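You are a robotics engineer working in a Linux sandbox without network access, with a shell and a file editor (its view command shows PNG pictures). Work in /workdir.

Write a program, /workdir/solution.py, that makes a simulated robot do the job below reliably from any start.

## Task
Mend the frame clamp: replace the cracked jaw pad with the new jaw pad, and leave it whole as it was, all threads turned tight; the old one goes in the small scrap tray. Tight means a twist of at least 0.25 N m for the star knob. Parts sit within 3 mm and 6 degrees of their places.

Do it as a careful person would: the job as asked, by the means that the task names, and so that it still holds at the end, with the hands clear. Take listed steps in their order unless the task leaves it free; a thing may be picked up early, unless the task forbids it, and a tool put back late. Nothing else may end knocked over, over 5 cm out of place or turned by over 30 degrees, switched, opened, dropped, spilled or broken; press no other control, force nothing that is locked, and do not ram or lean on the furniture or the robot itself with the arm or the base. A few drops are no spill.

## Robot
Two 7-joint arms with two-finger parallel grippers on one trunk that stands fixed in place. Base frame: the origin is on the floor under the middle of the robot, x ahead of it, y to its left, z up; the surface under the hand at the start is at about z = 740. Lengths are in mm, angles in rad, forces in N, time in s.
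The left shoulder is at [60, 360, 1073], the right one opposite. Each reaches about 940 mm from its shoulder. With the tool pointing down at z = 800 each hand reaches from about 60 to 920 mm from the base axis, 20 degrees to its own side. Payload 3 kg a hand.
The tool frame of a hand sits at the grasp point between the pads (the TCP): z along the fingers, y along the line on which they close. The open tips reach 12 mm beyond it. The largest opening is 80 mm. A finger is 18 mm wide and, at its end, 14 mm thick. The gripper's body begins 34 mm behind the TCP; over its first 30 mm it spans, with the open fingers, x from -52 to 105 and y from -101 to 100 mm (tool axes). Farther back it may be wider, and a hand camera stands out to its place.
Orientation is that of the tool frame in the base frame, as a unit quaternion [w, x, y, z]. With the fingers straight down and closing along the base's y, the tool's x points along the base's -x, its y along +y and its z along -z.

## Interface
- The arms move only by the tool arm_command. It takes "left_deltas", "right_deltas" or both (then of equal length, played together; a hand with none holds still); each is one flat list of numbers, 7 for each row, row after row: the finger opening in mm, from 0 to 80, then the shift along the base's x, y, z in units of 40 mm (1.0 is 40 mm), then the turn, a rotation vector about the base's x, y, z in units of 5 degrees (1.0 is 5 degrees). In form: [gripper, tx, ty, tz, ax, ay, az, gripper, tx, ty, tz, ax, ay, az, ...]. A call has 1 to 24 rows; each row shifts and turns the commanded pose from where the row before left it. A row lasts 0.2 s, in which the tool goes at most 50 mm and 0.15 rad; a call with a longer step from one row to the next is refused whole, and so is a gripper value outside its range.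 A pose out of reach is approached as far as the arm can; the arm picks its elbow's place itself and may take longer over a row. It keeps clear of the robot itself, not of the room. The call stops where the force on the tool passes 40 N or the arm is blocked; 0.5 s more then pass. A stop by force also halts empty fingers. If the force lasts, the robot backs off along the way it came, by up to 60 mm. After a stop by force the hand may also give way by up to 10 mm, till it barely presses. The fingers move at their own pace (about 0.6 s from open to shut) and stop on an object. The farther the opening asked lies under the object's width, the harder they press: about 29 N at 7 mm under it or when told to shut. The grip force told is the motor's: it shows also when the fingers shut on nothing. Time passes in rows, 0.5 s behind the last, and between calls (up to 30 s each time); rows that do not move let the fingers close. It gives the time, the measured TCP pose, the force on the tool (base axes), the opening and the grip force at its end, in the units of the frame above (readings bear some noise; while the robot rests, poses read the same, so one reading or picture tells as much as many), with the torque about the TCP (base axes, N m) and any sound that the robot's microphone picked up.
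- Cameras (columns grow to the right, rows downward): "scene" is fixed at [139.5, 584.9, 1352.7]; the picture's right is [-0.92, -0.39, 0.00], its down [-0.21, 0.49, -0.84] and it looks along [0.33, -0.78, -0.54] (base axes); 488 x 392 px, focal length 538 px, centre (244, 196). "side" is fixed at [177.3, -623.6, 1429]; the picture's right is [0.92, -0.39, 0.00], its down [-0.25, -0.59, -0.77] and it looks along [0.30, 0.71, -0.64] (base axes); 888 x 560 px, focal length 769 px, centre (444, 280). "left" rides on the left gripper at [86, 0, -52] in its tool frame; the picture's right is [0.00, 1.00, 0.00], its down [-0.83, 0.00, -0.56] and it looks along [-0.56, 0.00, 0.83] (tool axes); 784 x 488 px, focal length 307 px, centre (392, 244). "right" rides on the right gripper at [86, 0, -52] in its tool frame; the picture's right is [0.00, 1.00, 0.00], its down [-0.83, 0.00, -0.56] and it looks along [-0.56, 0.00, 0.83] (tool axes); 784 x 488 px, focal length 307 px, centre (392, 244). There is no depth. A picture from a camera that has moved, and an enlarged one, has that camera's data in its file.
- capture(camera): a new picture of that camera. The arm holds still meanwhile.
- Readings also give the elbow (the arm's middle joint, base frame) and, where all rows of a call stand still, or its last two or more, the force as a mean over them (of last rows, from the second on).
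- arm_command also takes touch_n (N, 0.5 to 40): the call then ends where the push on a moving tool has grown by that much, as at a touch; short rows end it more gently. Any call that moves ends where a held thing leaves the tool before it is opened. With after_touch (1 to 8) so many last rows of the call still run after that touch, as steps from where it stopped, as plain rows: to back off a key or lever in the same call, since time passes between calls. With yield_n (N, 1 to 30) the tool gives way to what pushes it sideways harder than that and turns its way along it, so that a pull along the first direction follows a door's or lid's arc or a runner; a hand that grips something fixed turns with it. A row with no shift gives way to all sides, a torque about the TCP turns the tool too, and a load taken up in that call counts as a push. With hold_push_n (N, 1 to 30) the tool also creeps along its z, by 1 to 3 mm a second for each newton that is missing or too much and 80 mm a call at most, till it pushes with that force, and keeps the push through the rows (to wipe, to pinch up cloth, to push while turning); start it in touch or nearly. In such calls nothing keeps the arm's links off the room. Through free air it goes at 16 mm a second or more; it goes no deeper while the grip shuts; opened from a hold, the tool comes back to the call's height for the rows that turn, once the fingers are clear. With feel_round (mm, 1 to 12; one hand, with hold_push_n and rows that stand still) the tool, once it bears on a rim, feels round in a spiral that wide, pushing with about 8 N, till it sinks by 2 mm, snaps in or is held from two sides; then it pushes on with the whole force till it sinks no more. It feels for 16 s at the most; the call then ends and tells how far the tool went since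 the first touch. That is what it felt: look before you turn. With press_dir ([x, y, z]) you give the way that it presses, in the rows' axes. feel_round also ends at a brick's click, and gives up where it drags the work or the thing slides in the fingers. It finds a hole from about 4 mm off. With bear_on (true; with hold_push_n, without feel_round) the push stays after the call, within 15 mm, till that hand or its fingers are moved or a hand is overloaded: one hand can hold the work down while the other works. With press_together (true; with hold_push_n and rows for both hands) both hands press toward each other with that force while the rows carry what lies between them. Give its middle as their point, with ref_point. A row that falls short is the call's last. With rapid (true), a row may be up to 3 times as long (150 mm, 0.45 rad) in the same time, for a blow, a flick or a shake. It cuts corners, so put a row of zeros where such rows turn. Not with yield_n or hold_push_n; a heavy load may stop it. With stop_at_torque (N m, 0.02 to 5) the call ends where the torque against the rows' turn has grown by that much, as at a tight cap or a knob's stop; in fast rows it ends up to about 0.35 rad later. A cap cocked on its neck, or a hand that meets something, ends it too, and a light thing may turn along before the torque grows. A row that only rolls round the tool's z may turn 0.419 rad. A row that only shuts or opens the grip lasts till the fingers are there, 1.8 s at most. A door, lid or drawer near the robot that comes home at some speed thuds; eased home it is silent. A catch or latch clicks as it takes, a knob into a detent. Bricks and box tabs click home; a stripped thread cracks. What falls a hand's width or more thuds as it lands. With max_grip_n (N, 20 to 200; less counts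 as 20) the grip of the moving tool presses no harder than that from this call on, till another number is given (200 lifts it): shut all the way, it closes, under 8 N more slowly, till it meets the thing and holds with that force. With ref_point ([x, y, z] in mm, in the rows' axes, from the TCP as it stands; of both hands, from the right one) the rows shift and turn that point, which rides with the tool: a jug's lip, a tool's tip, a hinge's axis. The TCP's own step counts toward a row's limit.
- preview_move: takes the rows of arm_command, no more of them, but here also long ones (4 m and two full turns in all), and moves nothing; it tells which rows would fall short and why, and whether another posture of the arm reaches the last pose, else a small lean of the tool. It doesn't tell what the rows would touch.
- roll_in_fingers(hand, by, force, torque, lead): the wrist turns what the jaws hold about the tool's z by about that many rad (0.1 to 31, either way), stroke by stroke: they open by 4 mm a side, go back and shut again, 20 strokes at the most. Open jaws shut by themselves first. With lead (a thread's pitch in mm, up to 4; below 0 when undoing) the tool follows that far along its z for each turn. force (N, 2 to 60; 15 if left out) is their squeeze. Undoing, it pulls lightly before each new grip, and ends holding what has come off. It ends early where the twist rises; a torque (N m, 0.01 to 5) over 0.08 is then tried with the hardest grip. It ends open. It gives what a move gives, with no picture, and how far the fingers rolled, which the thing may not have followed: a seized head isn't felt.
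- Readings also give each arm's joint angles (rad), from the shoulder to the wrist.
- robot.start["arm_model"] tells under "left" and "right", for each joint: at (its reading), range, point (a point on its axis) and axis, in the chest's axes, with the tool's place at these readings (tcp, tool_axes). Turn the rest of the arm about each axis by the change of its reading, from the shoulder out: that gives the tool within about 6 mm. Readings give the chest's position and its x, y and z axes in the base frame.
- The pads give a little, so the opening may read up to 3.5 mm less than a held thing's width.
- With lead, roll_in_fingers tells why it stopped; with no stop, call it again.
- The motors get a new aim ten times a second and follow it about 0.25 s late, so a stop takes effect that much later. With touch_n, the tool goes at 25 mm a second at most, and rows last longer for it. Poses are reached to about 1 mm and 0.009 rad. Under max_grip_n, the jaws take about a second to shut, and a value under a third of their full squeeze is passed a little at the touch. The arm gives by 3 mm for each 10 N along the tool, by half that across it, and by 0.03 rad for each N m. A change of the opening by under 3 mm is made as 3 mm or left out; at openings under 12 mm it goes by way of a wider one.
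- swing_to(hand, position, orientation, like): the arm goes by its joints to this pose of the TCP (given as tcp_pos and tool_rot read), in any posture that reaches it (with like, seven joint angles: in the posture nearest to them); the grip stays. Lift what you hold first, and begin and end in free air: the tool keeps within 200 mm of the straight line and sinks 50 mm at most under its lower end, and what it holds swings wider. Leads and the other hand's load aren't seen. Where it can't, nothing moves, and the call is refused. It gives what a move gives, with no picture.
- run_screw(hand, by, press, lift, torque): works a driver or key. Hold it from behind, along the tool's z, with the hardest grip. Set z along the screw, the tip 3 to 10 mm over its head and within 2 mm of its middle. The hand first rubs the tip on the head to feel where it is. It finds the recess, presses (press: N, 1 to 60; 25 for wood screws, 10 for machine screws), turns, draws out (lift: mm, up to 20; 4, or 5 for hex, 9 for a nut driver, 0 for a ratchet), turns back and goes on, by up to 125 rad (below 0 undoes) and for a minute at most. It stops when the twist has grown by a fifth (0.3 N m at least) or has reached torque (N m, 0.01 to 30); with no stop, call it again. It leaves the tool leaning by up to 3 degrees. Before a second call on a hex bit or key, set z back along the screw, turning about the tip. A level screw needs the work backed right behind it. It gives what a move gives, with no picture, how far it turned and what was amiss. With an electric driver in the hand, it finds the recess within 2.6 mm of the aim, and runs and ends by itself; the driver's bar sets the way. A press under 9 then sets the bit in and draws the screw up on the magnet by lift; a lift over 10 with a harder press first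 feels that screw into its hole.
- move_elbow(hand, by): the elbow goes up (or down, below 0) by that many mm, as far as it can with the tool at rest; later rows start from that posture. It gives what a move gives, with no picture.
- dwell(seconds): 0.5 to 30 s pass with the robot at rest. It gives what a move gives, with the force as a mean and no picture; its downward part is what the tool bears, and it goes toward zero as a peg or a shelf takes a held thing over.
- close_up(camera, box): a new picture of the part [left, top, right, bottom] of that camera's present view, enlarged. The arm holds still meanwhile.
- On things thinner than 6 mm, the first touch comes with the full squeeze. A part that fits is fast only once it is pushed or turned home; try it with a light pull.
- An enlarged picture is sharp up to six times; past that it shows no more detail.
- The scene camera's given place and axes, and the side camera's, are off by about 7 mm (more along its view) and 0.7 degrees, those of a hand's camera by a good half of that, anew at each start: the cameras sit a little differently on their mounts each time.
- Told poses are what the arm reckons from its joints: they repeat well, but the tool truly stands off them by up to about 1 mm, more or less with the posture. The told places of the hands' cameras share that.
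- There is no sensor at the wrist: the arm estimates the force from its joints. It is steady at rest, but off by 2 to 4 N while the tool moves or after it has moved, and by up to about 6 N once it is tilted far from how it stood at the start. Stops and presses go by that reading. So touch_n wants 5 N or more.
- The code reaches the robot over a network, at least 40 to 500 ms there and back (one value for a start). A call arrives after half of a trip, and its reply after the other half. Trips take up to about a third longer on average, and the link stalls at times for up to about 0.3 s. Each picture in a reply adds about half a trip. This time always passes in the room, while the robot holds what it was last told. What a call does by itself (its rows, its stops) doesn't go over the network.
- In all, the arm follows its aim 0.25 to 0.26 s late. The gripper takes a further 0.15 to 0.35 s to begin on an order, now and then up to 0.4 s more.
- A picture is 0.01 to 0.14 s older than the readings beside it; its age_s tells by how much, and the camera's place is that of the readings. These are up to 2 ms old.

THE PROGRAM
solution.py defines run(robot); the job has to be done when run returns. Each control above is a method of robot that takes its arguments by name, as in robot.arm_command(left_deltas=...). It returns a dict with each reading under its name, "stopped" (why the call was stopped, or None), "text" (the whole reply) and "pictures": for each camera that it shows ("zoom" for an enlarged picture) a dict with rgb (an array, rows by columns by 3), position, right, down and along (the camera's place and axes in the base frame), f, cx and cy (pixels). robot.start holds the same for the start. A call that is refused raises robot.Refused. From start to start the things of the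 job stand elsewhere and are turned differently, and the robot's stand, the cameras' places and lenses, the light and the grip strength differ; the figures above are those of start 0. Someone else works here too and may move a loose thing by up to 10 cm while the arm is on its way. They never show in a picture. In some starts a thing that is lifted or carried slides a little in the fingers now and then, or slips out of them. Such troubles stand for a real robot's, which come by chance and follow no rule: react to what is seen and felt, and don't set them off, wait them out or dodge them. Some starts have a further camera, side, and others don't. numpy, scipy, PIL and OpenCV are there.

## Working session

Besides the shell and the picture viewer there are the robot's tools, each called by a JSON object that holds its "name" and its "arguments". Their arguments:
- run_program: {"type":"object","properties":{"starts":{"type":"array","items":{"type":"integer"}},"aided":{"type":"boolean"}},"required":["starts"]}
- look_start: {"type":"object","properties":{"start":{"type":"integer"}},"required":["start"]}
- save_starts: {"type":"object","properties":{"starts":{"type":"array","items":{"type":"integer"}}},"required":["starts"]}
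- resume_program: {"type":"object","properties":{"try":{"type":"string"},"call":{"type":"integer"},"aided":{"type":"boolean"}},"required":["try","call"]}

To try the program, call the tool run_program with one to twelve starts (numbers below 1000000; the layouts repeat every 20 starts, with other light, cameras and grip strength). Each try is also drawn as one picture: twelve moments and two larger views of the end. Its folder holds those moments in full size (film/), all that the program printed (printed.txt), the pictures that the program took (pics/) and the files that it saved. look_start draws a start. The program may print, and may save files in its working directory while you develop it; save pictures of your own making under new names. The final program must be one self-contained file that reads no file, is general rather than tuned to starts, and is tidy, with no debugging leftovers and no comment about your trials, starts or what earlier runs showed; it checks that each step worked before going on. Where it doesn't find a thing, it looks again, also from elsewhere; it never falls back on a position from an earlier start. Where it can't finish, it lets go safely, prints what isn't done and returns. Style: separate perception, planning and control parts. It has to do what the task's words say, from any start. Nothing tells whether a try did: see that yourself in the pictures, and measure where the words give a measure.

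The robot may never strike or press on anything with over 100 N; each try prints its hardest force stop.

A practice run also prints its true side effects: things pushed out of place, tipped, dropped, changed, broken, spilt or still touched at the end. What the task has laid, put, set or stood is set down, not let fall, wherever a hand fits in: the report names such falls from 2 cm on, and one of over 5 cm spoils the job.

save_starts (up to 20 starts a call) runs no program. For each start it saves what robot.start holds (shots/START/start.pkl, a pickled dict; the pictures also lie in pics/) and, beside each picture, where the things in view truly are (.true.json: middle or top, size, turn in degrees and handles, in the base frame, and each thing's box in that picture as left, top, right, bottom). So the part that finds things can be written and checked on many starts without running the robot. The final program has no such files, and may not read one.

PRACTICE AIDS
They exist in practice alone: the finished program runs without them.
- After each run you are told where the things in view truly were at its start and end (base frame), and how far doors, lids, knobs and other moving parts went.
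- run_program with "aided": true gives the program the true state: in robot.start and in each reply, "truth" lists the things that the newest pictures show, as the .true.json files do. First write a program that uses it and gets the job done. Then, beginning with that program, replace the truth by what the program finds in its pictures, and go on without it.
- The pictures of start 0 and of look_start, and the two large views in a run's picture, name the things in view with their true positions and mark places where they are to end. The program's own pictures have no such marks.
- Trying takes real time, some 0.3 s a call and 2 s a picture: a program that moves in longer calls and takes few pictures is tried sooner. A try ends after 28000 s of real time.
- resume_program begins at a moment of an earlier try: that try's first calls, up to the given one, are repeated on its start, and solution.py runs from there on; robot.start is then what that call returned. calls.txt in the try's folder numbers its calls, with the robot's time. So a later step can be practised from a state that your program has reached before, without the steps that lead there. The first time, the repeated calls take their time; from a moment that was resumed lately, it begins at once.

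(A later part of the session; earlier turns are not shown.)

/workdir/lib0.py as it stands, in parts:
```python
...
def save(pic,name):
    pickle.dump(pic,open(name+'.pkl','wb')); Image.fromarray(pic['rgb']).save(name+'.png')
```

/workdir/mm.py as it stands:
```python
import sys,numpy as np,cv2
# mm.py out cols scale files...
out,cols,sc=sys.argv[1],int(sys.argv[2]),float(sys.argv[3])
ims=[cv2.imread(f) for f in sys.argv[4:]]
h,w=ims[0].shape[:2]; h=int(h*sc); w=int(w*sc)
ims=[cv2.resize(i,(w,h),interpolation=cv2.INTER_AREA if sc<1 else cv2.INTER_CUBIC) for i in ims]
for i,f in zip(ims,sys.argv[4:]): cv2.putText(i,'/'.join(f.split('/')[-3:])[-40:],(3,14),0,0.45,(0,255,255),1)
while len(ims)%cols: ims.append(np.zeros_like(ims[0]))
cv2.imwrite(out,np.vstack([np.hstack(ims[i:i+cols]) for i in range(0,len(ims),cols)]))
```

View /workdir/runs/012_start10/film.png

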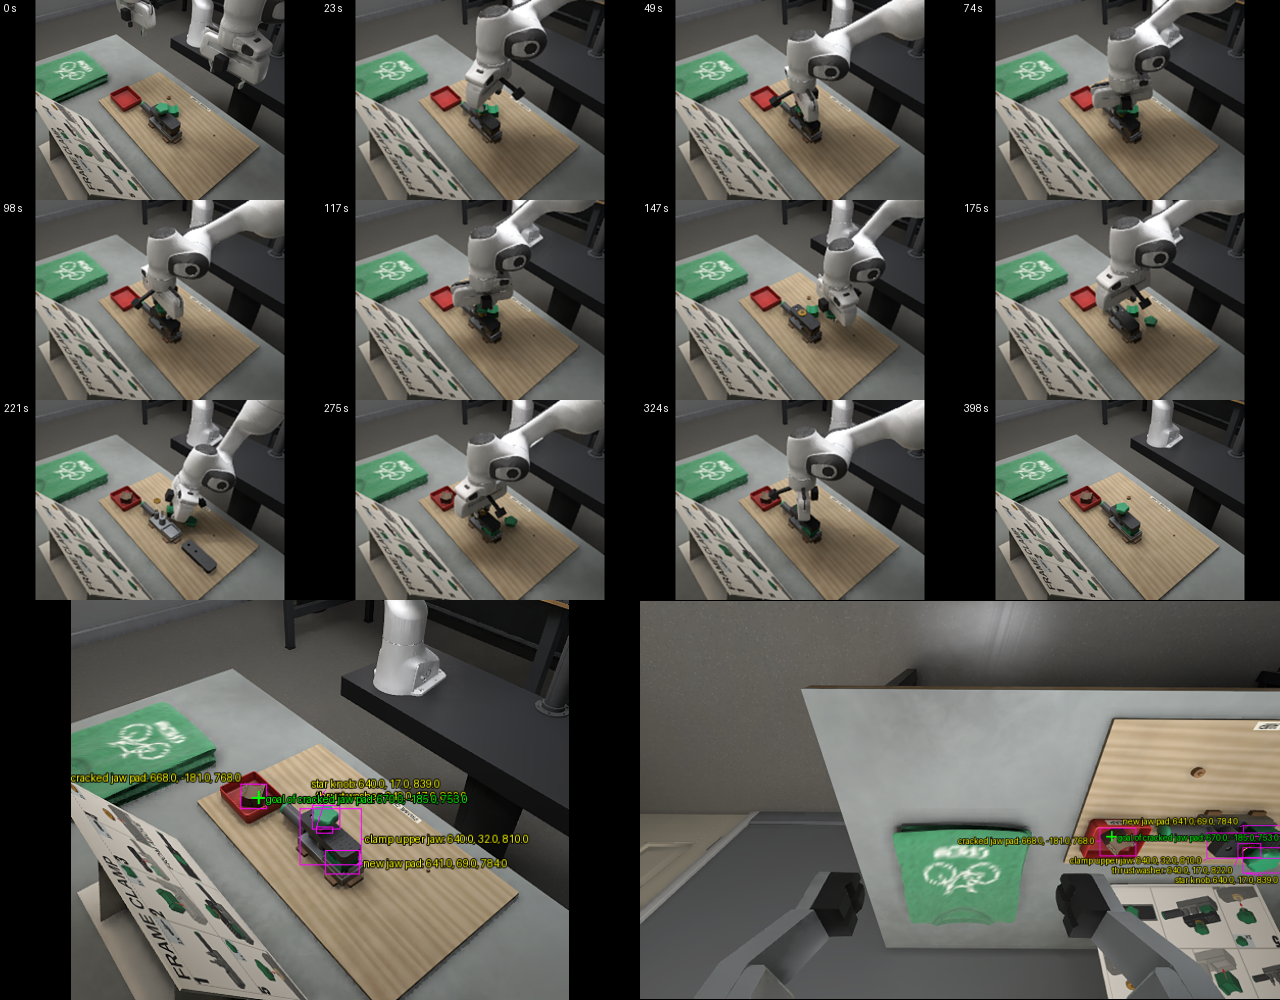

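```bash
cd /workdir; for s in 1 2 4; do echo "##### $s"; grep -v "confirm star knob True sup \[0.9" runs/012_start$s/log.txt | sed 's/left joints allow.*//; s/stop=stopped in/stop/; s/the force on the tool changed by as much.*//' | cut -c1-220 | awk '/== put star knob board/{p=1} p' | tail -n 45; done
```

```text
##### 1
[240]   v38 base 0.71 [490.04 -30.83 748.81] 90.39
[240] == insert new jaw pad (after call 147)
[242]   v39 held new jaw pad sup [0.79] w 38.5 change [0.06 0.02 0.04] rot [ 0.05  0.   -0.08] [489.29  20.17 799.51] yaw 90.3 lean 0.2 | true-est [-0.29 -0.17  0.49] yaw 90.0 tilt 0
[247]    c151 {'touch_n': 7.0} p=[489.2, 21.2, 794.7] w=38.5 F=[-0.2, -0.1, 1.0] T=[-0.08, 0.05, -0.02] stop row 13 (left hand): 
[247]   lower to [489.66  20.53 794.72] yaw -90 tilt 0.2 short -0.00 off [-0.03  0.5 ] F [-0.2 -0.1  1. ]
[250]   v40 base 0.67 [490.07 -30.86 748.82] 90.28
[250]   v40 confirm new jaw pad True sup [0.88] like 0.91 [489.75  20.22 783.67] yaw 90.2 lean 0.7 | true-est [-0.75  0.78  0.33] yaw 90.0 tilt 0
[250] == take upper jaw seat (after call 154)
[250]   grip left [479.81 147.94 762.8 ] yaw -90 tilt 0 open 60 cpu 0.0
[252]   v41 confirm upper jaw True sup [0.92] like 0.94 [479.65 147.91 757.76] yaw 90.1 lean 0.0 | true-est [0.35 0.09 0.24] yaw -90.0 tilt 0
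[252]   grip left [479.65 147.98 762.76] yaw -90 tilt 0 open 60 cpu 0.0
[257]   lower to [479.65 147.98 762.76] yaw -90 tilt 0.0 short 0.74 off [ 0.63 -0.38] F [-0.3  1.3  0. ]
[258]   v42 held upper jaw sup [0.87] w 43.8 change [ 0.11  0.08 -0.01] rot [ 0.19 -0.06 -0.19] [480.44 148.02 757.77] yaw 90.0 lean 0.1 | true-est [-0.44 -0.02  0.23] yaw -90.0 tilt 0
[260] == put upper jaw seat (after call 161)
[262]   v43 held upper jaw sup [0.9] w 43.8 change [-0.02  0.    0.04] rot [-0.06 -0.08 -0.01] [489.96 -17.58 874.93] yaw 90.0 lean 0.2 | true-est [-0.96 -0.42  0.07] yaw -90.0 tilt 0
[262]   v43 base 0.78 [489.98 -30.77 748.81] 90.37
[262] == insert upper jaw (after call 163)
[263]   v44 held upper jaw sup [0.91] w 43.8 change [ 0.03  0.02 -0.03] rot [-0.05  0.   -0.02] [490.08 -16.57 849.95] yaw 90.5 lean 0.2 | true-est [-0.08 -0.43  0.05] yaw -90.0 tilt 0
[272]    c168 {'touch_n': 7.0} p=[490.3, -17.4, 815.3] w=43.8 F=[0.4, -0.2, 0.9] T=[0.05, 0.1, 0.11] stop row 3 (left hand): 
[272]   lower to [489.78 -17.3  815.55] yaw -90 tilt 0.2 short -0.23 off [ 0.99 -0.32] F [ 0.4 -0.2  0.9]
[274]   v45 base 0.69 [490.05 -30.83 748.82] 90.41
[274]   v45 confirm upper jaw True sup [0.92] like 0.94 [490.69 -17.01 809.65] yaw 90.4 lean 1.8 | true-est [-0.69  0.01  0.35] yaw -90.0 tilt 2
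[274] == take thrust washer seat (after call 171)
[274]   grip left [379.42 -72.05 762.3 ] yaw -120 tilt 0 open 46 cpu 0.1
[277]   v46 confirm thrust washer True sup [0.94] like 0.97 [379.54 -72.12 751.8 ] yaw 75.2 lean 0.0 | true-est [-0.54 -0.88  0.2 ] yaw -104.0 tilt 0
[277]   grip left [379.54 -72.12 762.3 ] yaw -120 tilt 0 open 46 cpu 0.1
[282]   lower to [379.54 -72.12 762.3 ] yaw -120 tilt 0.0 short 0.65 off [-0.19 -0.26] F [-0.4  1.8 -0.5]
[283]   v47 held thrust washer sup [0.92] w 28.4 change [ 0.84 -0.17 -0.32] rot [ 0.03  0.49 -0.  ] [379.89 -71.36 752.13] yaw 75.1 lean 0.5 | true-est [-0.89 -0.64 -0.13] yaw -104.0 tilt 0
[285] == put thrust washer seat (after call 178)
[287]   v48 held thrust washer sup [0.91] w 28.4 change [-0.07  0.01  0.05] rot [ 0.   -0.35 -0.  ] [489.61 -30.98 887.4 ] yaw 90.0 lean 0.4 | true-est [-0.61 -1.02  0.6 ] yaw -89.0 tilt 0
[287]   v48 base 0.90 [489.67 -30.78 748.82] 90.50
[287] == insert thrust washer (after call 180)
[288]   v49 held thrust washer sup [0.97] w 28.4 change [ 0.81 -0.   -0.52] rot [ 0.08 -0.01 -0.01] [489.88 -30.77 845.01] yaw 90.5 lean 0.3 | true-est [-0.88 -1.23 -0.01] yaw -89.0 tilt 0
[294]    c184 {'touch_n': 7.0} p=[489.8, -31.3, 833.0] w=28.4 F=[-0.7, 0.9, -0.6] T=[-0.03, -0.17, 0.18] stop row 17 (left hand): 
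[294]   lower to [489.7  -31.34 833.19] yaw -105 tilt 0.1 short -0.17 off [ 0.56 -0.24] F [-0.7  0.9 -0.6]
[297]   v50 base 0.87 [489.77 -30.72 748.82] 90.41
[297]   v50 confirm thrust washer True sup [0.96] like 0.78 [490.05 -31.22 821.89] yaw 90.5 lean 0.4 | true-est [-0.05 -0.78  0.11] yaw -89.0 tilt 0
[297] == take star knob seat (after call 187)
[297]   grip left [ 422.05 -131.16  766.8 ] yaw -87 tilt 0 open 62 cpu 0.1
[299]   v51 confirm star knob False sup [0.05] like -1.00 None
[299] == search star knob (after call 189)
[304]   v53 recognise star knob at [ 402.81 -241.03  762.8 ] True [ 403.73 -243.86  762.8 ] yaw -27.2 lean 180.0 | true-est [-3.73  0.86  0.2 ] yaw 99.0 tilt 180 cpu 1.8
[304] == take star knob seat (after call 192)
Not finished: no hand can take the star knob where it lies.
[304] == finish (after call 192)
##### 2
[185] == put star knob board (after call 95)
[188]   v26 held star knob sup [0.9] w 45.8 change [ 0.37 -0.03 -0.35] rot [-0.07 -0.1  -0.1 ] [500.26 -41.26 806.16] yaw 150.2 lean 0.1 | true-est [ 0.74 -0.74 -0.16] yaw -48.0 tilt 0
[194]    c99 {'touch_n': 7.0} p=[502.2, -39.5, 768.1] w=45.8 F=[1.1, 0.8, -1.8] T=[-0.18, 0.11, 0.14] stop row 15 (left hand): 
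[194]   lower to [501.76 -40.31 768.53] yaw -12 tilt 0.0 short -0.44 off [0.5  0.41] F [ 1.1  0.8 -1.8]
[198] == take thrust washer board (after call 102)
[198]   grip left [590.44 -81.5  832.66] yaw -90 tilt 0 open 46 cpu 0.3
[202]   v28 base 0.82 [590.33 -81.33 749.03] 90.15
[202]   v28 confirm thrust washer False sup [0.94] like -1.00 None
[202] == search thrust washer (after call 104)
[207]   v30 recognise thrust washer at [607.2  -86.52 752.03] False None cpu 0.3
[213]   v33 recognise thrust washer at [612.3  -78.84 752.03] False None cpu 0.3
[222]   v36 recognise thrust washer at [629.4  -60.75 752.03] False None cpu 0.3
Not finished: the thrust washer was not found.
[222] == finish (after call 117)
##### 4
[141] == put star knob board (after call 88)
[144]    c89 {} p=[501.4, 162.2, 866.8] w=36.0 F=[1.0, -1.7, -0.4] T=[0.3, -0.1, 0.01] stop row 7 (left hand): the held thing left the tool; the commanded pose is now the measured one 
Trying again: the left hand was stopped on its way.
[144] == recover (after call 89)
[146] == search star knob (after call 91)
[149]   v23 recognise star knob at [480.11  38.82 763.3 ] True [478.99  40.34 763.31] yaw 172.4 lean 0.0 | true-est [ 2.01  1.66 -0.31] yaw -169.0 tilt 0 cpu 1.8
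[149] == take thrust washer board (after call 94)
[149]   grip left [539.56 119.54 832.92] yaw -60 tilt 0 open 46 cpu 0.4
[154]   v24 base 0.32 [539.56 119.53 749.31] 89.80
[154]   v24 confirm thrust washer False sup [0.51] like -1.00 None
[154] == search thrust washer (after call 96)
[162]   v28 recognise thrust washer at [527.08 146.07 752.3 ] False None cpu 0.3
[167]   v31 recognise thrust washer at [557.52 151.36 752.3 ] False None cpu 0.3
Not finished: the thrust washer was not found.
[167] == finish (after call 108)
```

```bash
cd /workdir; for s in 1 4; do echo "##### $s"; cat runs/012_start$s/log.txt | sed 's/left joints allow.*//; s/stop=stopped in/stop/; s/the force on the tool changed by as much.*//' | cut -c1-220 | grep -A12 -B7 "== put star knob board"; done; sed -n 80,95p runs/012_start4/calls.txt | cut -c1-700
```

```text
##### 1
[115]   v18 confirm star knob True sup [0.95] like 0.92 [489.27 -31.21 844.06] yaw 179.6 lean 0.0 | true-est [ 0.73 -1.79 -0.06] yaw -18.0 tilt 0
[123]   free False z 850.3 F [-0.2  1.7 -2.2]
[127]   v19 confirm star knob True sup [0.96] like 0.89 [490.85 -30.01 844.93] yaw 72.0 lean 0.0 | true-est [-2.85 -0.99  0.07] yaw -126.0 tilt 0
[135]   free False z 851.0 F [-2.3  2.8 -1.4]
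[140]   v20 confirm star knob True sup [0.95] like 0.93 [491.34 -32.48 845.8 ] yaw -36.6 lean 0.0 | true-est [-0.34  1.48  0.2 ] yaw 126.0 tilt 0
[147]   free True z 855.4 F [-0.2  1.3  0.3]
[148]   v21 held star knob sup [0.94] w 45.8 change [-0.07  0.15  0.01] rot [ 0.23  0.34 -0.29] [488.57 -32.3  850.16] yaw -144.4 lean 0.5 | true-est [ 1.43 -0.7   0.84] yaw 17.0 tilt 0
[150] == put star knob board (after call 89)
[155]   v22 held star knob sup [0.93] w 45.8 change [-0.2  -0.06  0.08] rot [-0.06 -0.12 -0.04] [ 420.25 -130.    806.09] yaw 75.1 lean 0.4 | true-est [-2.25 -1.   -0.09] yaw -123.0 tilt 0
[160]    c93 {'touch_n': 7.0} p=[421.6, -130.6, 767.5] w=45.8 F=[0.9, 0.9, -1.1] T=[-0.15, 0.04, -0.03] stop row 15 (left hand): 
[160]   lower to [ 422.26 -131.68  767.85] yaw -87 tilt 0.2 short -0.36 off [-0.11  0.81] F [ 0.9  0.9 -1.1]
[162]   v23 confirm star knob True sup [0.93] like 0.91 [ 420.49 -129.66  762.63] yaw 74.8 lean 0.1 | true-est [-2.49 -1.34  0.37] yaw -123.0 tilt 0
[162] == take thrust washer board (after call 96)
[162]   grip left [490.82 -30.43 832.42] yaw -105 tilt 0 open 46 cpu 0.3
[165]   v24 base 0.79 [490.18 -31.04 748.8 ] 90.32
[165]   v24 confirm thrust washer True sup [0.97] like 0.82 [490.09 -32.54 821.81] yaw 90.3 lean 0.0 | true-est [-1.09 -0.46  0.19] yaw -90.0 tilt 0
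[165]   grip left [490.09 -32.54 832.42] yaw -105 tilt 0 open 46 cpu 0.4
[170]   lower to [490.09 -32.54 832.42] yaw -105 tilt 0.0 short 0.58 off [ 0.66 -0.15] F [ 0.5  1.8 -0.4]
[172]   v25 held thrust washer sup [0.87] w 28.4 change [ 0.67 -0.15  0.15] rot [ 0.04 -0.9  -0.01] [490.4  -31.93 821.65] yaw 90.2 lean 0.9 | true-est [-0.4  -0.07  0.35] yaw -88.0 tilt 0
[174] == put thrust washer board (after call 103)
##### 4
[108]   v18 confirm star knob True sup [0.96] like 0.77 [538.58 119.28 844.65] yaw -164.9 lean 0.0 | true-est [ 1.42 -1.28 -0.65] yaw -2.0 tilt 0
[116]   free False z 850.2 F [-0.5 -0.5 -6. ]
[122]   v19 confirm star knob True sup [0.96] like 0.77 [540.3  120.98 845.53] yaw 87.4 lean 0.0 | true-est [-1.3  -0.98 -0.53] yaw -111.0 tilt 0
[129]   free False z 851.2 F [-2.6  0.3 -3.7]
[133]   v20 confirm star knob True sup [0.96] like 0.78 [541.64 118.6  846.41] yaw -20.6 lean 0.0 | true-est [-0.64  1.4  -0.41] yaw 142.0 tilt 0
[139]   free True z 855.9 F [ 2.3 -1.5 -0.8]
[140]   v21 held star knob sup [0.94] w 45.9 change [0.91 0.07 0.  ] rot [0.13 0.18 0.03] [538.71 117.05 850.77] yaw -128.7 lean 0.2 | true-est [2.29 0.95 0.23] yaw 34.0 tilt 0
[141] == put star knob board (after call 88)
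[144]    c89 {} p=[501.4, 162.2, 866.8] w=36.0 F=[1.0, -1.7, -0.4] T=[0.3, -0.1, 0.01] stop row 7 (left hand): the held thing left the tool; the commanded pose is now the measured one 
Trying again: the left hand was stopped on its way.
[144] == recover (after call 89)
[146] == search star knob (after call 91)
[149]   v23 recognise star knob at [480.11  38.82 763.3 ] True [478.99  40.34 763.31] yaw 172.4 lean 0.0 | true-est [ 2.01  1.66 -0.31] yaw -169.0 tilt 0 cpu 1.8
[149] == take thrust washer board (after call 94)
[149]   grip left [539.56 119.54 832.92] yaw -60 tilt 0 open 46 cpu 0.4
[154]   v24 base 0.32 [539.56 119.53 749.31] 89.80
[154]   v24 confirm thrust washer False sup [0.51] like -1.00 None
[154] == search thrust washer (after call 96)
[162]   v28 recognise thrust washer at [527.08 146.07 752.3 ] False None cpu 0.3
[167]   v31 recognise thrust washer at [557.52 151.36 752.3 ] False None cpu 0.3
80 133.0 s arm_command
81 133.1 s close_up
82 134.0 s arm_command
83 135.0 s arm_command
84 138.0 s arm_command
85 139.0 s arm_command
86 139.8 s arm_command
87 139.9 s close_up
88 141.2 s arm_command
89 143.5 s arm_command
90 144.7 s arm_command
91 146.1 s arm_command
92 148.6 s arm_command
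93 148.7 s capture
94 149.0 s close_up
95 153.6 s arm_command
```

View /workdir/runs/012_start4/film.png

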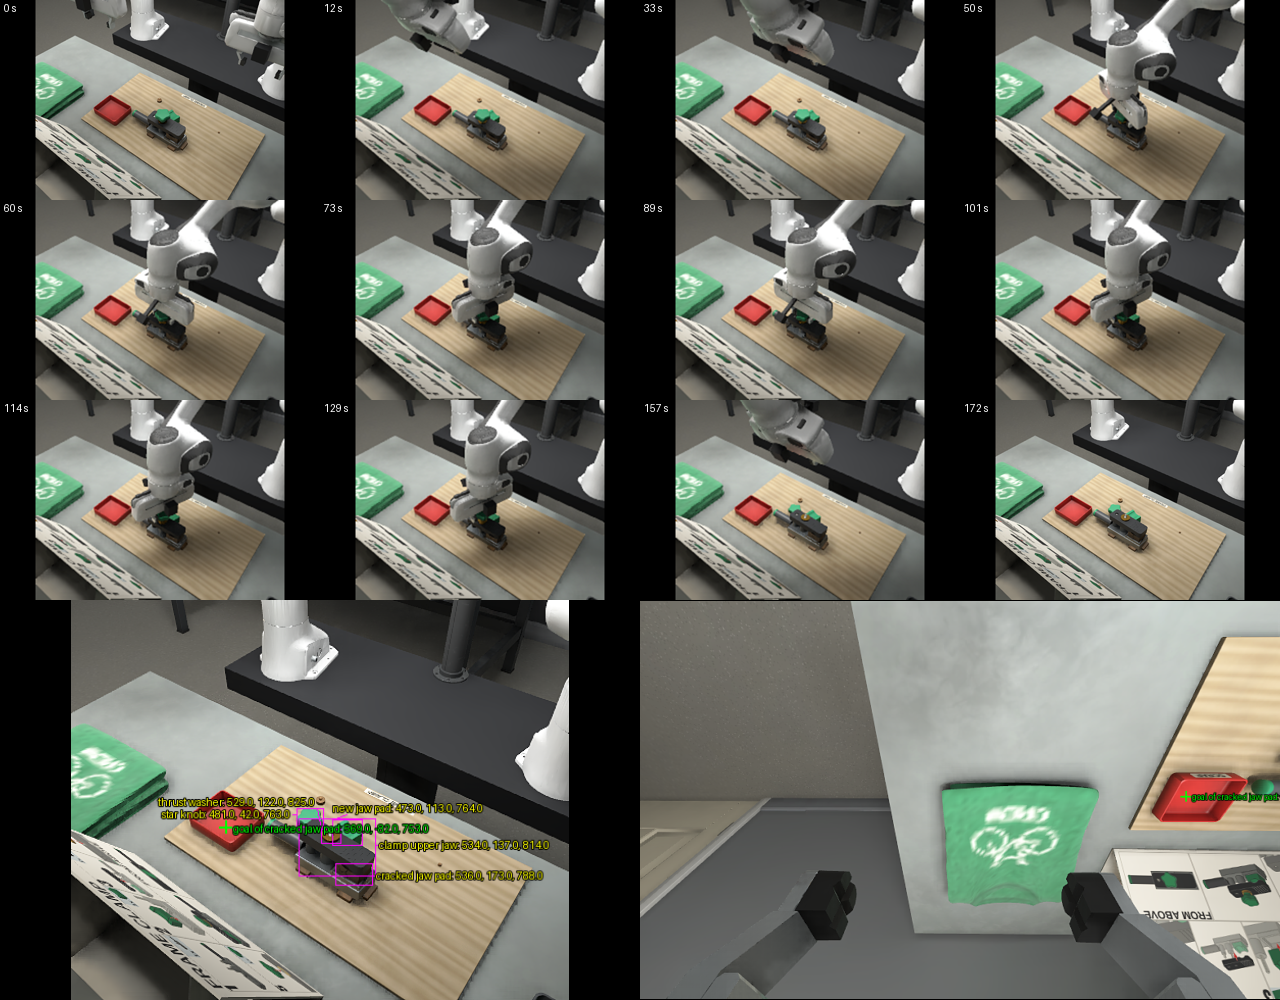

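```bash
cd /workdir; python3 - <<'E'
import pickle
for s,ns in ((4,(18,19,20,21,22,23)),(1,(20,21,22,23,50,51,52)),(10,(20,21))):
  for n in ns:
    d=pickle.load(open(f'runs/012_start{s}/v{n:03d}.pkl','rb'))
    print(s,n,{k.split()[-1][:5]+k[:3]:(t['centre'],t.get('tilt')) for k,t in d['truth'].items() if any(w in k for w in ('knob','washer','upper','lower'))})
E
python3 mm.py v/a.png 3 0.55 runs/012_start4/o020.jpg runs/012_start4/o021.jpg runs/012_start4/o024.jpg runs/012_start2/o028.jpg runs/012_start1/o051.jpg runs/012_start1/o053.jpg; ls runs/012_start4/ | head -80 | tr '\n' ' '; grep -c . runs/012_start4/calls.txt
```

```text
4 18 {'jawcla': ([541.0, 98.0, 792.0], 0), 'washethr': ([540.0, 119.0, 822.0], 0), 'knobsta': ([540.0, 118.0, 844.0], 0)}
4 19 {'jawcla': ([541.0, 97.0, 792.0], 0), 'washethr': ([541.0, 119.0, 822.0], 0), 'knobsta': ([539.0, 120.0, 845.0], 0)}
4 20 {'jawcla': ([540.0, 97.0, 792.0], 0), 'washethr': ([541.0, 118.0, 822.0], 0), 'knobsta': ([541.0, 120.0, 846.0], 0)}
4 21 {'jawcla': ([540.0, 97.0, 792.0], 0), 'washethr': ([541.0, 118.0, 822.0], 0), 'knobsta': ([541.0, 118.0, 851.0], 0)}
4 22 {'jawcla': ([535.0, 101.0, 796.0], 9), 'washethr': ([529.0, 122.0, 825.0], 9), 'knobsta': ([481.0, 42.0, 763.0], 0)}
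4 23 {'jawcla': ([535.0, 101.0, 796.0], 9), 'washethr': ([529.0, 122.0, 825.0], 9), 'knobsta': ([481.0, 42.0, 763.0], 0)}
1 20 {'jawcla': ([490.0, -54.0, 792.0], 0), 'washethr': ([489.0, -33.0, 822.0], 0), 'knobsta': ([491.0, -31.0, 846.0], 0)}
1 21 {'jawcla': ([490.0, -53.0, 792.0], 0), 'washethr': ([489.0, -33.0, 822.0], 0), 'knobsta': ([490.0, -33.0, 851.0], 0)}
1 22 {'jawcla': ([490.0, -53.0, 792.0], 0), 'washethr': ([489.0, -33.0, 822.0], 0), 'knobsta': ([418.0, -131.0, 806.0], 0)}
1 23 {'jawcla': ([490.0, -53.0, 792.0], 0), 'washethr': ([489.0, -33.0, 822.0], 0), 'knobsta': ([418.0, -131.0, 763.0], 0)}
1 50 {'jawcla': ([490.0, -53.0, 792.0], 0), 'washethr': ([490.0, -32.0, 822.0], 0), 'knobsta': ([400.0, -243.0, 763.0], 180)}
1 51 {'jawcla': ([490.0, -53.0, 792.0], 0), 'washethr': ([490.0, -32.0, 822.0], 0), 'knobsta': ([400.0, -243.0, 763.0], 180)}
1 52 {'jawcla': ([490.0, -53.0, 792.0], 0), 'washethr': ([490.0, -32.0, 822.0], 0), 'knobsta': ([400.0, -243.0, 763.0], 180)}
10 20 {'jawcla': ([640.0, -2.0, 792.0], 0), 'washethr': ([640.0, 20.0, 822.0], 0), 'knobsta': ([641.0, 21.0, 846.0], 0)}
10 21 {'jawcla': ([640.0, -2.0, 792.0], 0), 'washethr': ([640.0, 19.0, 822.0], 0), 'knobsta': ([641.0, 18.0, 850.0], 0)}
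calls.txt film film.png log.txt o009.jpg o011.jpg o012.jpg o013.jpg o014.jpg o015.jpg o016.jpg o017.jpg o018.jpg o019.jpg o020.jpg o021.jpg o023.jpg o024.jpg o028.jpg o031.jpg pics printed.txt solution.py v001.pkl v002.pkl v003.pkl v004.pkl v005.pkl v006.pkl v007.pkl v008.pkl v009.pkl v010.pkl v011.pkl v012.pkl v013.pkl v014.pkl v015.pkl v016.pkl v017.pkl v018.pkl v019.pkl v020.pkl v021.pkl v022.pkl v023.pkl v024.pkl v025.pkl v026.pkl v027.pkl v028.pkl v029.pkl v030.pkl v031.pkl 109
```

View /workdir/v/a.png

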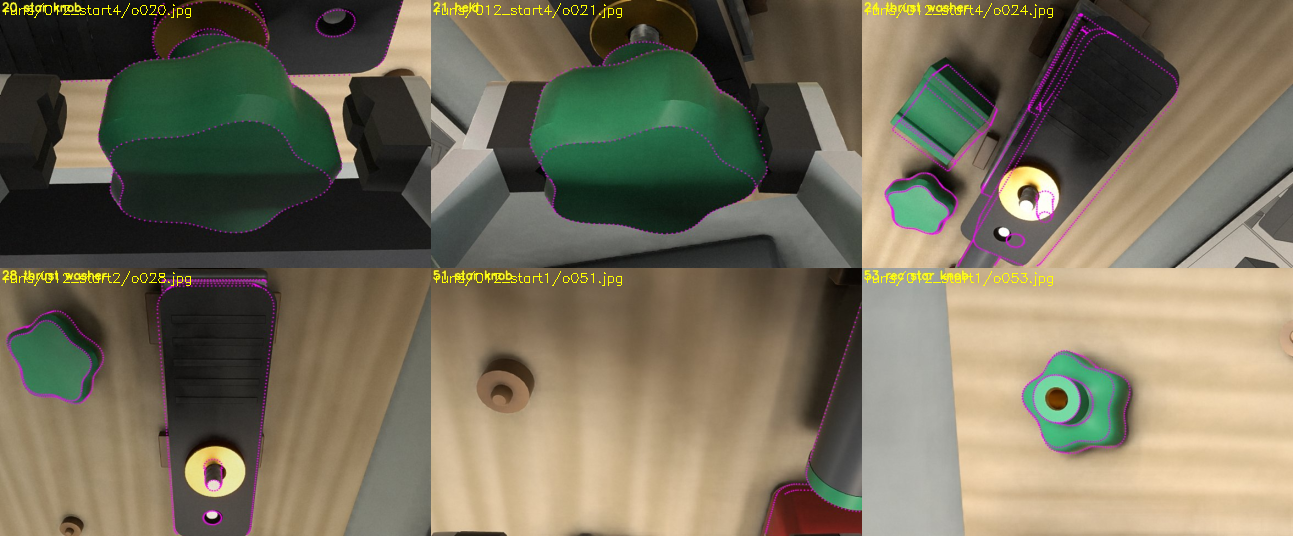

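```bash
cd /workdir; python3 - <<'E'
import pickle
last=None
for n in range(22,52):
    d=pickle.load(open(f'runs/012_start1/v{n:03d}.pkl','rb'))
    t=d['truth']['star knob']; cur=(t['centre'],t.get('tilt'),t['yaw'])
    if cur!=last: print(n,cur)
    last=cur
E
sed 's/left joints allow.*//; s/stop=stopped in/stop/; s/the force on the tool changed by as much.*//' runs/012_start1/log.txt | cut -c1-200 | awk '/== put thrust washer board/{p=1} p' | head -n 42
cat > solution.py <<'E'
import numpy as np
from PIL import Image
def run(robot):
    s=robot.start
    print(s['left_tcp_pos'],s['left_grip_width'],s['left_force'],s['text'][:300])
    for c in ('left','scene'):
        r=robot.capture(camera=c)
        Image.fromarray(r['pictures'][c]['rgb']).save(f'x_{c}.png')
        print([(t['name'],t['centre'],t.get('tilt')) for t in r['truth'] if 'shirt' not in t['name']])
E
```

```text
22 ([418.0, -131.0, 806.0], 0, -123.0)
23 ([418.0, -131.0, 763.0], 0, -123.0)
36 ([400.0, -243.0, 763.0], 180, 99.0)
[174] == put thrust washer board (after call 103)
[176]   v26 held thrust washer sup [0.96] w 28.4 change [ 0.37 -0.02 -0.33] rot [ 0.01  1.16 -0.02] [380.39 -71.29 794.45] yaw 74.6 lean 1.1 | true-est [-1.39 -0.71 -0.45] yaw -104.0 tilt 1
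[181]    c107 {'touch_n': 7.0} p=[378.8, -72.5, 762.8] w=28.4 F=[0.3, 1.1, 0.2] T=[-0.04, 0.15, 0.1] stop row 14 (left hand): 
[181]   lower to [379.53 -72.46 762.58] yaw -120 tilt 0.5 short 0.24 off [-0.19 -0.31] F [0.3 1.1 0.2]
[184]   v27 confirm thrust washer True sup [0.93] like 0.97 [379.42 -72.05 751.9 ] yaw 75.2 lean 0.4 | true-est [-0.42 -0.95  0.1 ] yaw -104.0 tilt 0
[184] == take upper jaw board (after call 110)
[184]   grip left [490.13 -17.13 815.02] yaw -90 tilt 0 open 60 cpu 0.1
[186]   v28 base 0.69 [489.94 -30.77 748.8 ] 90.52
[186]   v28 confirm upper jaw True sup [0.67] like 0.93 [489.5  -17.58 810.02] yaw 90.7 lean 0.0 | true-est [-0.5  -0.42 -0.02] yaw -90.0 tilt 2
[186]   grip left [489.5  -17.51 815.02] yaw -89 tilt 0 open 60 cpu 0.1
[191]   lower to [489.5  -17.51 815.02] yaw -89 tilt 0.0 short 0.20 off [0.11 0.04] F [-0.4  1.5  0.7]
[193]   v29 held upper jaw sup [0.85] w 43.8 change [0.23 0.08 0.33] rot [ 0.11 -1.89  0.14] [489.37 -17.35 809.69] yaw 90.6 lean 1.9 | true-est [-0.37 -0.65  0.31] yaw -90.0 tilt 2
[195] == put upper jaw board (after call 117)
[198]   v30 held upper jaw sup [0.88] w 43.8 change [-0.55  0.01  0.29] rot [-0.   -0.06 -0.01] [479.26 148.58 799.7 ] yaw 90.0 lean 0.1 | true-est [-0.26 -0.58  0.3 ] yaw -90.0 tilt 0
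[203]    c121 {'touch_n': 7.0} p=[479.7, 148.4, 763.5] w=43.8 F=[-1.2, 0.1, 1.8] T=[0.05, -0.01, 0.08] stop row 14 (left hand): 
[203]   lower to [479.83 148.72 763.14] yaw -90 tilt 1.9 short 0.39 off [ 0.32 -0.57] F [-1.2  0.1  1.8]
[205]   v31 confirm upper jaw True sup [0.92] like 0.94 [479.81 147.87 757.95] yaw 90.1 lean 0.4 | true-est [0.19 0.13 0.05] yaw -90.0 tilt 0
[205] == take cracked jaw pad tray (after call 124)
[205]   grip left [489.48  20.23 794.8 ] yaw -89 tilt 0 open 56 cpu 0.1
[207]   v32 base 0.67 [490.05 -30.74 748.81] 90.37
[207]   v32 confirm cracked jaw pad True sup [0.86] like 0.98 [489.56  18.7  783.81] yaw 90.2 lean 0.0 | true-est [-0.56  0.3   0.19] yaw -90.0 tilt 0
[207]   grip left [489.56  18.7  794.81] yaw -90 tilt 0 open 56 cpu 0.1
[213]   lower to [489.56  18.7  794.81] yaw -90 tilt 0.0 short 0.45 off [0.29 0.24] F [ 0.4 -0.7 -1. ]
[214]   v33 held cracked jaw pad sup [0.86] w 38.5 change [-0.71  0.03  0.43] rot [ 0.32 -0.57 -0.01] [489.65  18.   783.38] yaw 90.0 lean 0.6 | true-est [0.35 1.   0.62] yaw -90.0 tilt 0
[216] == put cracked jaw pad tray (after call 131)
[219]   v34 held cracked jaw pad sup [0.88] w 38.5 change [-0.45 -0.03  0.27] rot [ 0.03  0.03 -0.13] [ 521.34 -232.88  832.59] yaw 45.0 lean 0.2 | true-est [-0.34 -0.12  0.41] yaw -135.0 tilt 0
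[219]   v34 confirm scrap tray True sup [0.49] like 0.99 [ 521.55 -233.66  762.85] yaw -89.1 lean 0.0 | true-est [-1.55 -1.34  0.15] yaw -90.0 tilt 0
[224]    c135 {'touch_n': 7.0} p=[522.1, -232.7, 779.4] w=38.5 F=[1.7, 0.3, -0.2] T=[-0.09, 0.12, 0.06] stop row 15 (left hand): 
[224]   lower to [ 521.58 -233.51  779.46] yaw -134 tilt 0.6 short -0.07 off [1.04 0.6 ] F [ 1.7  0.3 -0.2]
[227]   v35 confirm cracked jaw pad True sup [0.9] like 0.95 [ 522.42 -233.53  767.47] yaw 45.6 lean 1.1 | true-est [-0.42  0.53  0.53] yaw -134.0 tilt 0
[227] == take new jaw pad seat (after call 138)
[227]   grip left [392.56   4.12 773.81] yaw -154 tilt 0 open 56 cpu 0.0
[229]   v36 confirm new jaw pad True sup [0.76] like 0.95 [392.49   3.79 763.8 ] yaw 26.2 lean 0.0 | true-est [-0.49  0.21  0.2 ] yaw 26.0 tilt 0
[229]   grip left [392.49   3.79 773.8 ] yaw -154 tilt 0 open 56 cpu 0.1
[235]   lower to [392.49   3.79 773.8 ] yaw -154 tilt 0.0 short 0.82 off [0.11 0.61] F [-0.8 -1.  -0.6]
[236]   v37 held new jaw pad sup [0.87] w 38.5 change [-0.04  0.05  0.1 ] rot [-0.1  -0.16  0.06] [392.03   4.64 763.69] yaw 26.2 lean 0.2 | true-est [-0.03 -0.64  0.31] yaw 26.0 tilt 0
[237] == put new jaw pad seat (after call 145)
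[240]   v38 held new jaw pad sup [0.82] w 38.5 change [-0.71 -0.02  0.28] rot [-0.09  0.08  0.1 ] [489.59  19.78 849.23] yaw 90.3 lean 0.2 | true-est [-0.59  0.22  0.77] yaw 90.0 tilt 0
[240]   v38 base 0.71 [490.04 -30.83 748.81] 90.39
[240] == insert new jaw pad (after call 147)
[242]   v39 held new jaw pad sup [0.79] w 38.5 change [0.06 0.02 0.04] rot [ 0.05  0.   -0.08] [489.29  20.17 799.51] yaw 90.3 lean 0.2 | true-est [-0.29 -0.17  0.49] yaw 90.0 tilt 0
[247]    c151 {'touch_n': 7.0} p=[489.2, 21.2, 794.7] w=38.5 F=[-0.2, -0.1, 1.0] T=[-0.08, 0.05, -0.02] stop row 13 (left hand): 
```

{"name": "resume_program", "arguments": {"try": "012_start4", "call": 88, "aided": true}}

```text
start 4: the program crashed; ended at 141 s after 1 calls; force stops 0; side effects: clamp knob is still touched; picture: runs/013_start4/film.png
truly, at the start (base frame, mm): new jaw pad middle [475.0, 110.0, 764.0], turned 75.0 degrees; clamp upper jaw middle [540.0, 133.0, 810.0], turned -90.0 degrees; thrust washer middle [540.0, 119.0, 822.0], turned -90.0 degrees; star knob middle [538.0, 119.0, 839.0], turned -90.0 degrees; cracked jaw pad middle [540.0, 170.0, 784.0], turned -90.0 degrees; clamp scrap top [570.0, -85.0, 753.0], turned -90.0 degrees; small scrap tray middle [570.0, -85.0, 763.0], turned -90.0 degrees; clamp lower jaw middle [540.0, 97.0, 792.0], turned -90.0 degrees; frame clamp kit board middle [495.0, 120.0, 751.0], turned -90.0 degrees; frame clamp leaflet middle [813.0, 40.0, 873.0], turned -91.0 degrees
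truly, at the end (base frame, mm): new jaw pad middle [475.0, 110.0, 764.0], turned 75.0 degrees; clamp upper jaw middle [540.0, 133.0, 810.0], turned -90.0 degrees; thrust washer middle [540.0, 118.0, 822.0], turned -90.0 degrees; star knob middle [541.0, 118.0, 846.0], turned 34.0 degrees; cracked jaw pad middle [540.0, 170.0, 784.0], turned -90.0 degrees; clamp scrap top [570.0, -85.0, 753.0], turned -90.0 degrees; clamp lower jaw middle [540.0, 97.0, 792.0], turned -90.0 degrees; frame clamp kit board middle [495.0, 120.0, 751.0], turned -90.0 degrees; small scrap tray middle [570.0, -85.0, 763.0], turned -90.0 degrees; frame clamp leaflet middle [813.0, 40.0, 873.0], turned -91.0 degrees
[538.6, 119.9, 866.9] 45.2 [0.4, -1.4, -4.6] time_s: 141.2
left_tcp_pos: [538.6, 119.9, 866.9]
left_tool_rot: [-0.002, -0.569, 0.823, 0.002]
left_force: [0.4, -1.4, -4.6]
left_torque: [0.23, -0.22, 0.2]
left_grip_width: 45.2
left_gripper_force: 28.1
left_joint angles: [0.613, 0.297, -0.143, 2.272, 0.08, 0.583, 1.616]
left_elbow: [206.1, 271.9,
Traceback (most recent call last):
  File "solution.py", line 9, in run
    print([(t['name'],t['centre'],t.get('tilt')) for t in r['truth'] if 'shirt' not in t['name']])
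                      ~^^^^^^^^^^
KeyError: 'centre'
```

```bash
cd /workdir; python3 - <<'E'
import pickle
for n in range(22,38):
    d=pickle.load(open(f'runs/012_start1/v{n:03d}.pkl','rb'))
    t=d['truth']['star knob']; print(n,t)
E
cat runs/012_start1/printed.txt; ls runs/012_start1/film; python3 mm.py v/a.png 4 0.42 runs/012_start1/o0{23,26,27,28,31,34,35,36}.jpg
```

```text
22 {'name': 'star knob', 'centre': [418.0, -131.0, 806.0], 'size': [49.0, 47.0, 28.0], 'yaw': -123.0, 'tilt': 0, 'foot_top_z': [792.0, 821.0]}
23 {'name': 'star knob', 'centre': [418.0, -131.0, 763.0], 'size': [49.0, 47.0, 28.0], 'yaw': -123.0, 'tilt': 0, 'foot_top_z': [749.0, 777.0]}
24 {'name': 'star knob', 'centre': [418.0, -131.0, 763.0], 'size': [49.0, 47.0, 28.0], 'yaw': -123.0, 'tilt': 0, 'foot_top_z': [749.0, 777.0]}
25 {'name': 'star knob', 'centre': [418.0, -131.0, 763.0], 'size': [49.0, 47.0, 28.0], 'yaw': -123.0, 'tilt': 0, 'foot_top_z': [749.0, 777.0]}
26 {'name': 'star knob', 'centre': [418.0, -131.0, 763.0], 'size': [49.0, 47.0, 28.0], 'yaw': -123.0, 'tilt': 0, 'foot_top_z': [749.0, 777.0]}
27 {'name': 'star knob', 'centre': [418.0, -131.0, 763.0], 'size': [49.0, 47.0, 28.0], 'yaw': -123.0, 'tilt': 0, 'foot_top_z': [749.0, 777.0]}
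28 {'name': 'star knob', 'centre': [418.0, -131.0, 763.0], 'size': [49.0, 47.0, 28.0], 'yaw': -123.0, 'tilt': 0, 'foot_top_z': [749.0, 777.0]}
29 {'name': 'star knob', 'centre': [418.0, -131.0, 763.0], 'size': [49.0, 47.0, 28.0], 'yaw': -123.0, 'tilt': 0, 'foot_top_z': [749.0, 777.0]}
30 {'name': 'star knob', 'centre': [418.0, -131.0, 763.0], 'size': [49.0, 47.0, 28.0], 'yaw': -123.0, 'tilt': 0, 'foot_top_z': [749.0, 777.0]}
31 {'name': 'star knob', 'centre': [418.0, -131.0, 763.0], 'size': [49.0, 47.0, 28.0], 'yaw': -123.0, 'tilt': 0, 'foot_top_z': [749.0, 777.0]}
32 {'name': 'star knob', 'centre': [418.0, -131.0, 763.0], 'size': [49.0, 47.0, 28.0], 'yaw': -123.0, 'tilt': 0, 'foot_top_z': [749.0, 777.0]}
33 {'name': 'star knob', 'centre': [418.0, -131.0, 763.0], 'size': [49.0, 47.0, 28.0], 'yaw': -123.0, 'tilt': 0, 'foot_top_z': [749.0, 777.0]}
34 {'name': 'star knob', 'centre': [418.0, -131.0, 763.0], 'size': [49.0, 47.0, 28.0], 'yaw': -123.0, 'tilt': 0, 'foot_top_z': [749.0, 777.0]}
35 {'name': 'star knob', 'centre': [418.0, -131.0, 763.0], 'size': [49.0, 47.0, 28.0], 'yaw': -123.0, 'tilt': 0, 'foot_top_z': [749.0, 777.0]}
36 {'name': 'star knob', 'centre': [400.0, -243.0, 763.0], 'size': [49.0, 47.0, 28.0], 'yaw': 99.0, 'tilt': 180, 'foot_top_z': [749.0, 777.0]}
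37 {'name': 'star knob', 'centre': [400.0, -243.0, 763.0], 'size': [49.0, 47.0, 28.0], 'yaw': 99.0, 'tilt': 180, 'foot_top_z': [749.0, 777.0]}
Not finished: no hand can take the star knob where it lies.

00_0s.png
01_16s.png
02_46s.png
03_72s.png
04_89s.png
05_108s.png
06_129s.png
07_155s.png
08_184s.png
09_231s.png
10_271s.png
11_310s.png
```

View /workdir/runs/012_start1/film.png

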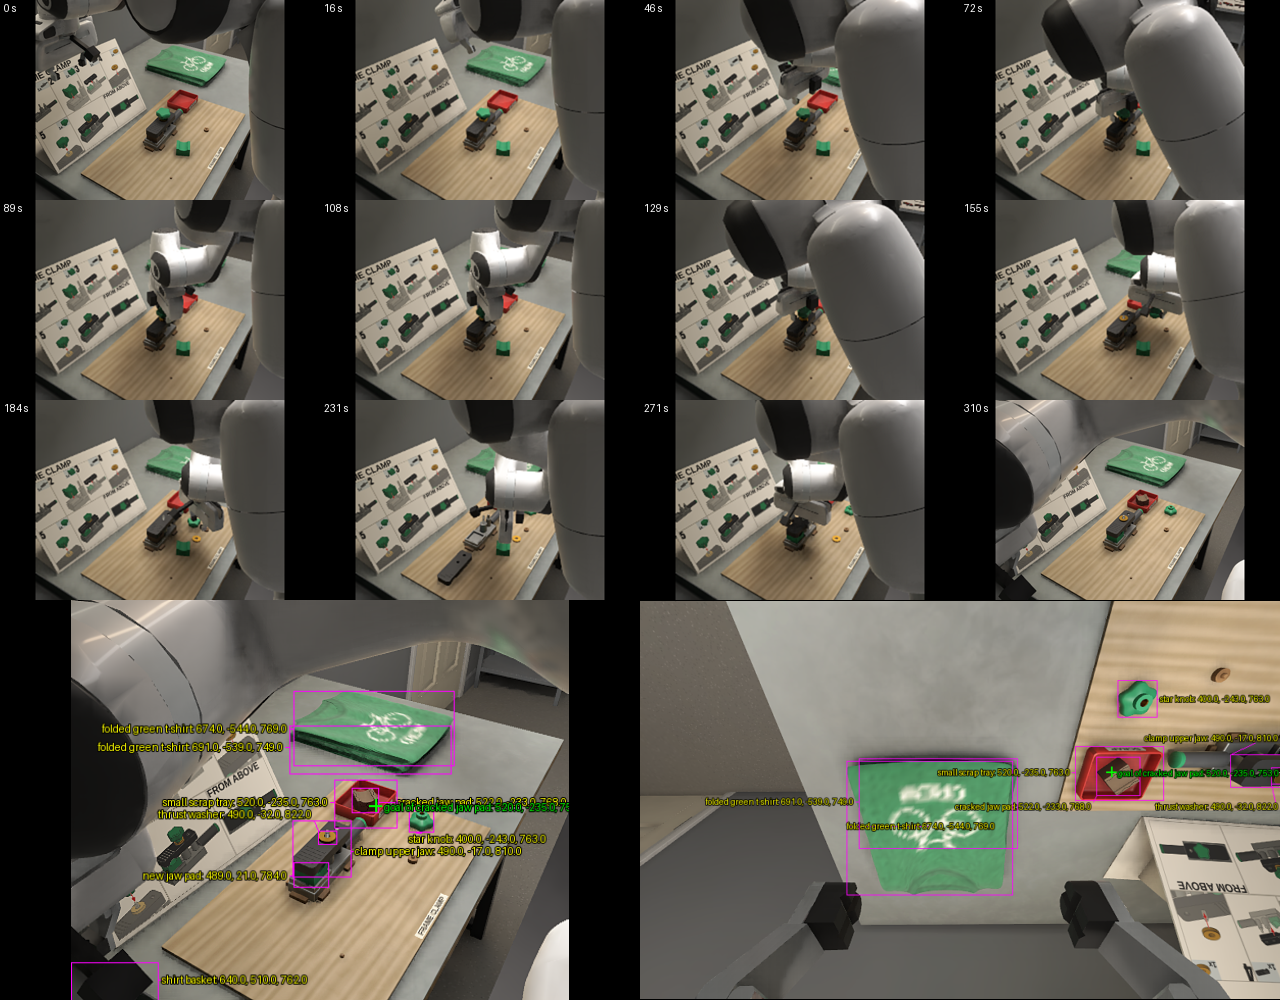

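```bash
cd /workdir; sed -n 134,141p runs/012_start1/calls.txt; cat > solution.py <<'E'
import numpy as np
from PIL import Image
def run(robot):
    s=robot.start
    print(s['left_tcp_pos'],s['left_grip_width'],s['left_force'])
    p=np.array(s['left_tcp_pos']); d=(np.array([392.6,4.1,838.8])-p)/6
    for i in range(7):
        r=robot.capture(camera='scene')
        Image.fromarray(r['pictures']['scene']['rgb']).save(f'x_{i}.png')
        r2=robot.capture(camera='left')
        print(r['left_tcp_pos'],[(t['centre'],t.get('tilt')) for t in r['truth']+r2['truth'] if 'knob' in t['name']])
        if i<6: robot.arm_command(left_deltas=[56,*(d/40),0,0,-20/6/5])
E
```

```text
134 220.3 s arm_command
135 224.0 s arm_command
136 225.3 s arm_command
137 226.6 s arm_command
138 226.9 s close_up
139 229.3 s arm_command
140 229.5 s close_up
141 230.7 s arm_command
```

{"name": "resume_program", "arguments": {"try": "012_start1", "call": 138, "aided": true}}

```text
start 1: the program crashed; ended at 228 s after 2 calls; force stops 0; side effects: none; picture: runs/014_start1/film.png
truly, at the start (base frame, mm): new jaw pad middle [392.0, 4.0, 764.0], turned 26.0 degrees; clamp upper jaw middle [490.0, -17.0, 810.0], turned -90.0 degrees; thrust washer middle [490.0, -31.0, 822.0], turned -90.0 degrees; star knob middle [489.0, -31.0, 839.0], turned -90.0 degrees; cracked jaw pad middle [490.0, 20.0, 784.0], turned -90.0 degrees; clamp scrap top [520.0, -235.0, 753.0], turned -90.0 degrees; frame clamp leaflet middle [743.0, 68.0, 873.0], turned -95.0 degrees; small scrap tray middle [520.0, -235.0, 763.0], turned -90.0 degrees; folded green t-shirt middle [674.0, -544.0, 769.0], turned -89.0 degrees; folded green t-shirt middle [691.0, -539.0, 749.0], turned -91.0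 degrees; clamp lower jaw middle [490.0, -53.0, 792.0], turned -90.0 degrees; green crew t-shirt middle [644.0, 509.0, 797.0], its own corners (two of the hem, then the upper outer ends) [[552.0, 545.0, 746.0], [591.0, 515.0, 745.0], [536.0, 420.0, 754.0], [555.0, 480.0, 745.0]], the middle of its top edge [682.0, 504.0, 841.0], 11% lying open; frame clamp kit board middle [445.0, -30.0, 751.0], turned -90.0 degrees
truly, at the end (base frame, mm): new jaw pad middle [392.0, 4.0, 764.0], turned 26.0 degrees; clamp upper jaw middle [480.0, 148.0, 758.0], turned -90.0 degrees; thrust washer middle [379.0, -73.0, 752.0], turned -104.0 degrees; star knob middle [418.0, -131.0, 763.0], turned -123.0 degrees; cracked jaw pad middle [522.0, -233.0, 768.0], turned -134.0 degrees; clamp scrap top [520.0, -235.0, 753.0], turned -90.0 degrees; small scrap tray middle [520.0, -235.0, 763.0], turned -90.0 degrees; clamp lower jaw middle [490.0, -53.0, 792.0], turned -90.0 degrees; frame clamp kit board middle [445.0, -30.0, 751.0], turned -90.0 degrees; folded green t-shirt middle [674.0, -544.0, 769.0], turned -89.0 degrees; folded green t-shirt middle [691.0, -539.0, 749.0], turned -91.0 degrees; frame clamp leaflet middle [743.0, 68.0, 873.0], turned -95.0 degrees
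[521.8, -233.1, 844.1] 51.5 [-0.4, 0.6, -0.7]
Traceback (most recent call last):
  File "solution.py", line 11, in run
    print(r['left_tcp_pos'],[(t['centre'],t.get('tilt')) for t in r['truth']+r2['truth'] if 'knob' in t['name']])
          ~^^^^^^^^^^^^^^^^
KeyError: 'left_tcp_pos'
```

```bash
cd /workdir; cat > solution.py <<'E'
import numpy as np
from PIL import Image
def run(robot):
    s=robot.start
    p=np.array(s['left_tcp_pos']); d=(np.array([392.6,4.1,838.8])-p)/6
    for i in range(7):
        r=robot.capture(camera='scene')
        Image.fromarray(r['pictures']['scene']['rgb']).save(f'x_{i}.png')
        r2=robot.capture(camera='left')
        print(s['left_tcp_pos'],[(t['centre'],t.get('tilt')) for t in r['truth']+r2['truth'] if 'knob' in t['name']])
        if i<6: s=robot.arm_command(left_deltas=[56,*map(float,d/40),0,0,-20/6/5])
E
```

```text
(no output)
```

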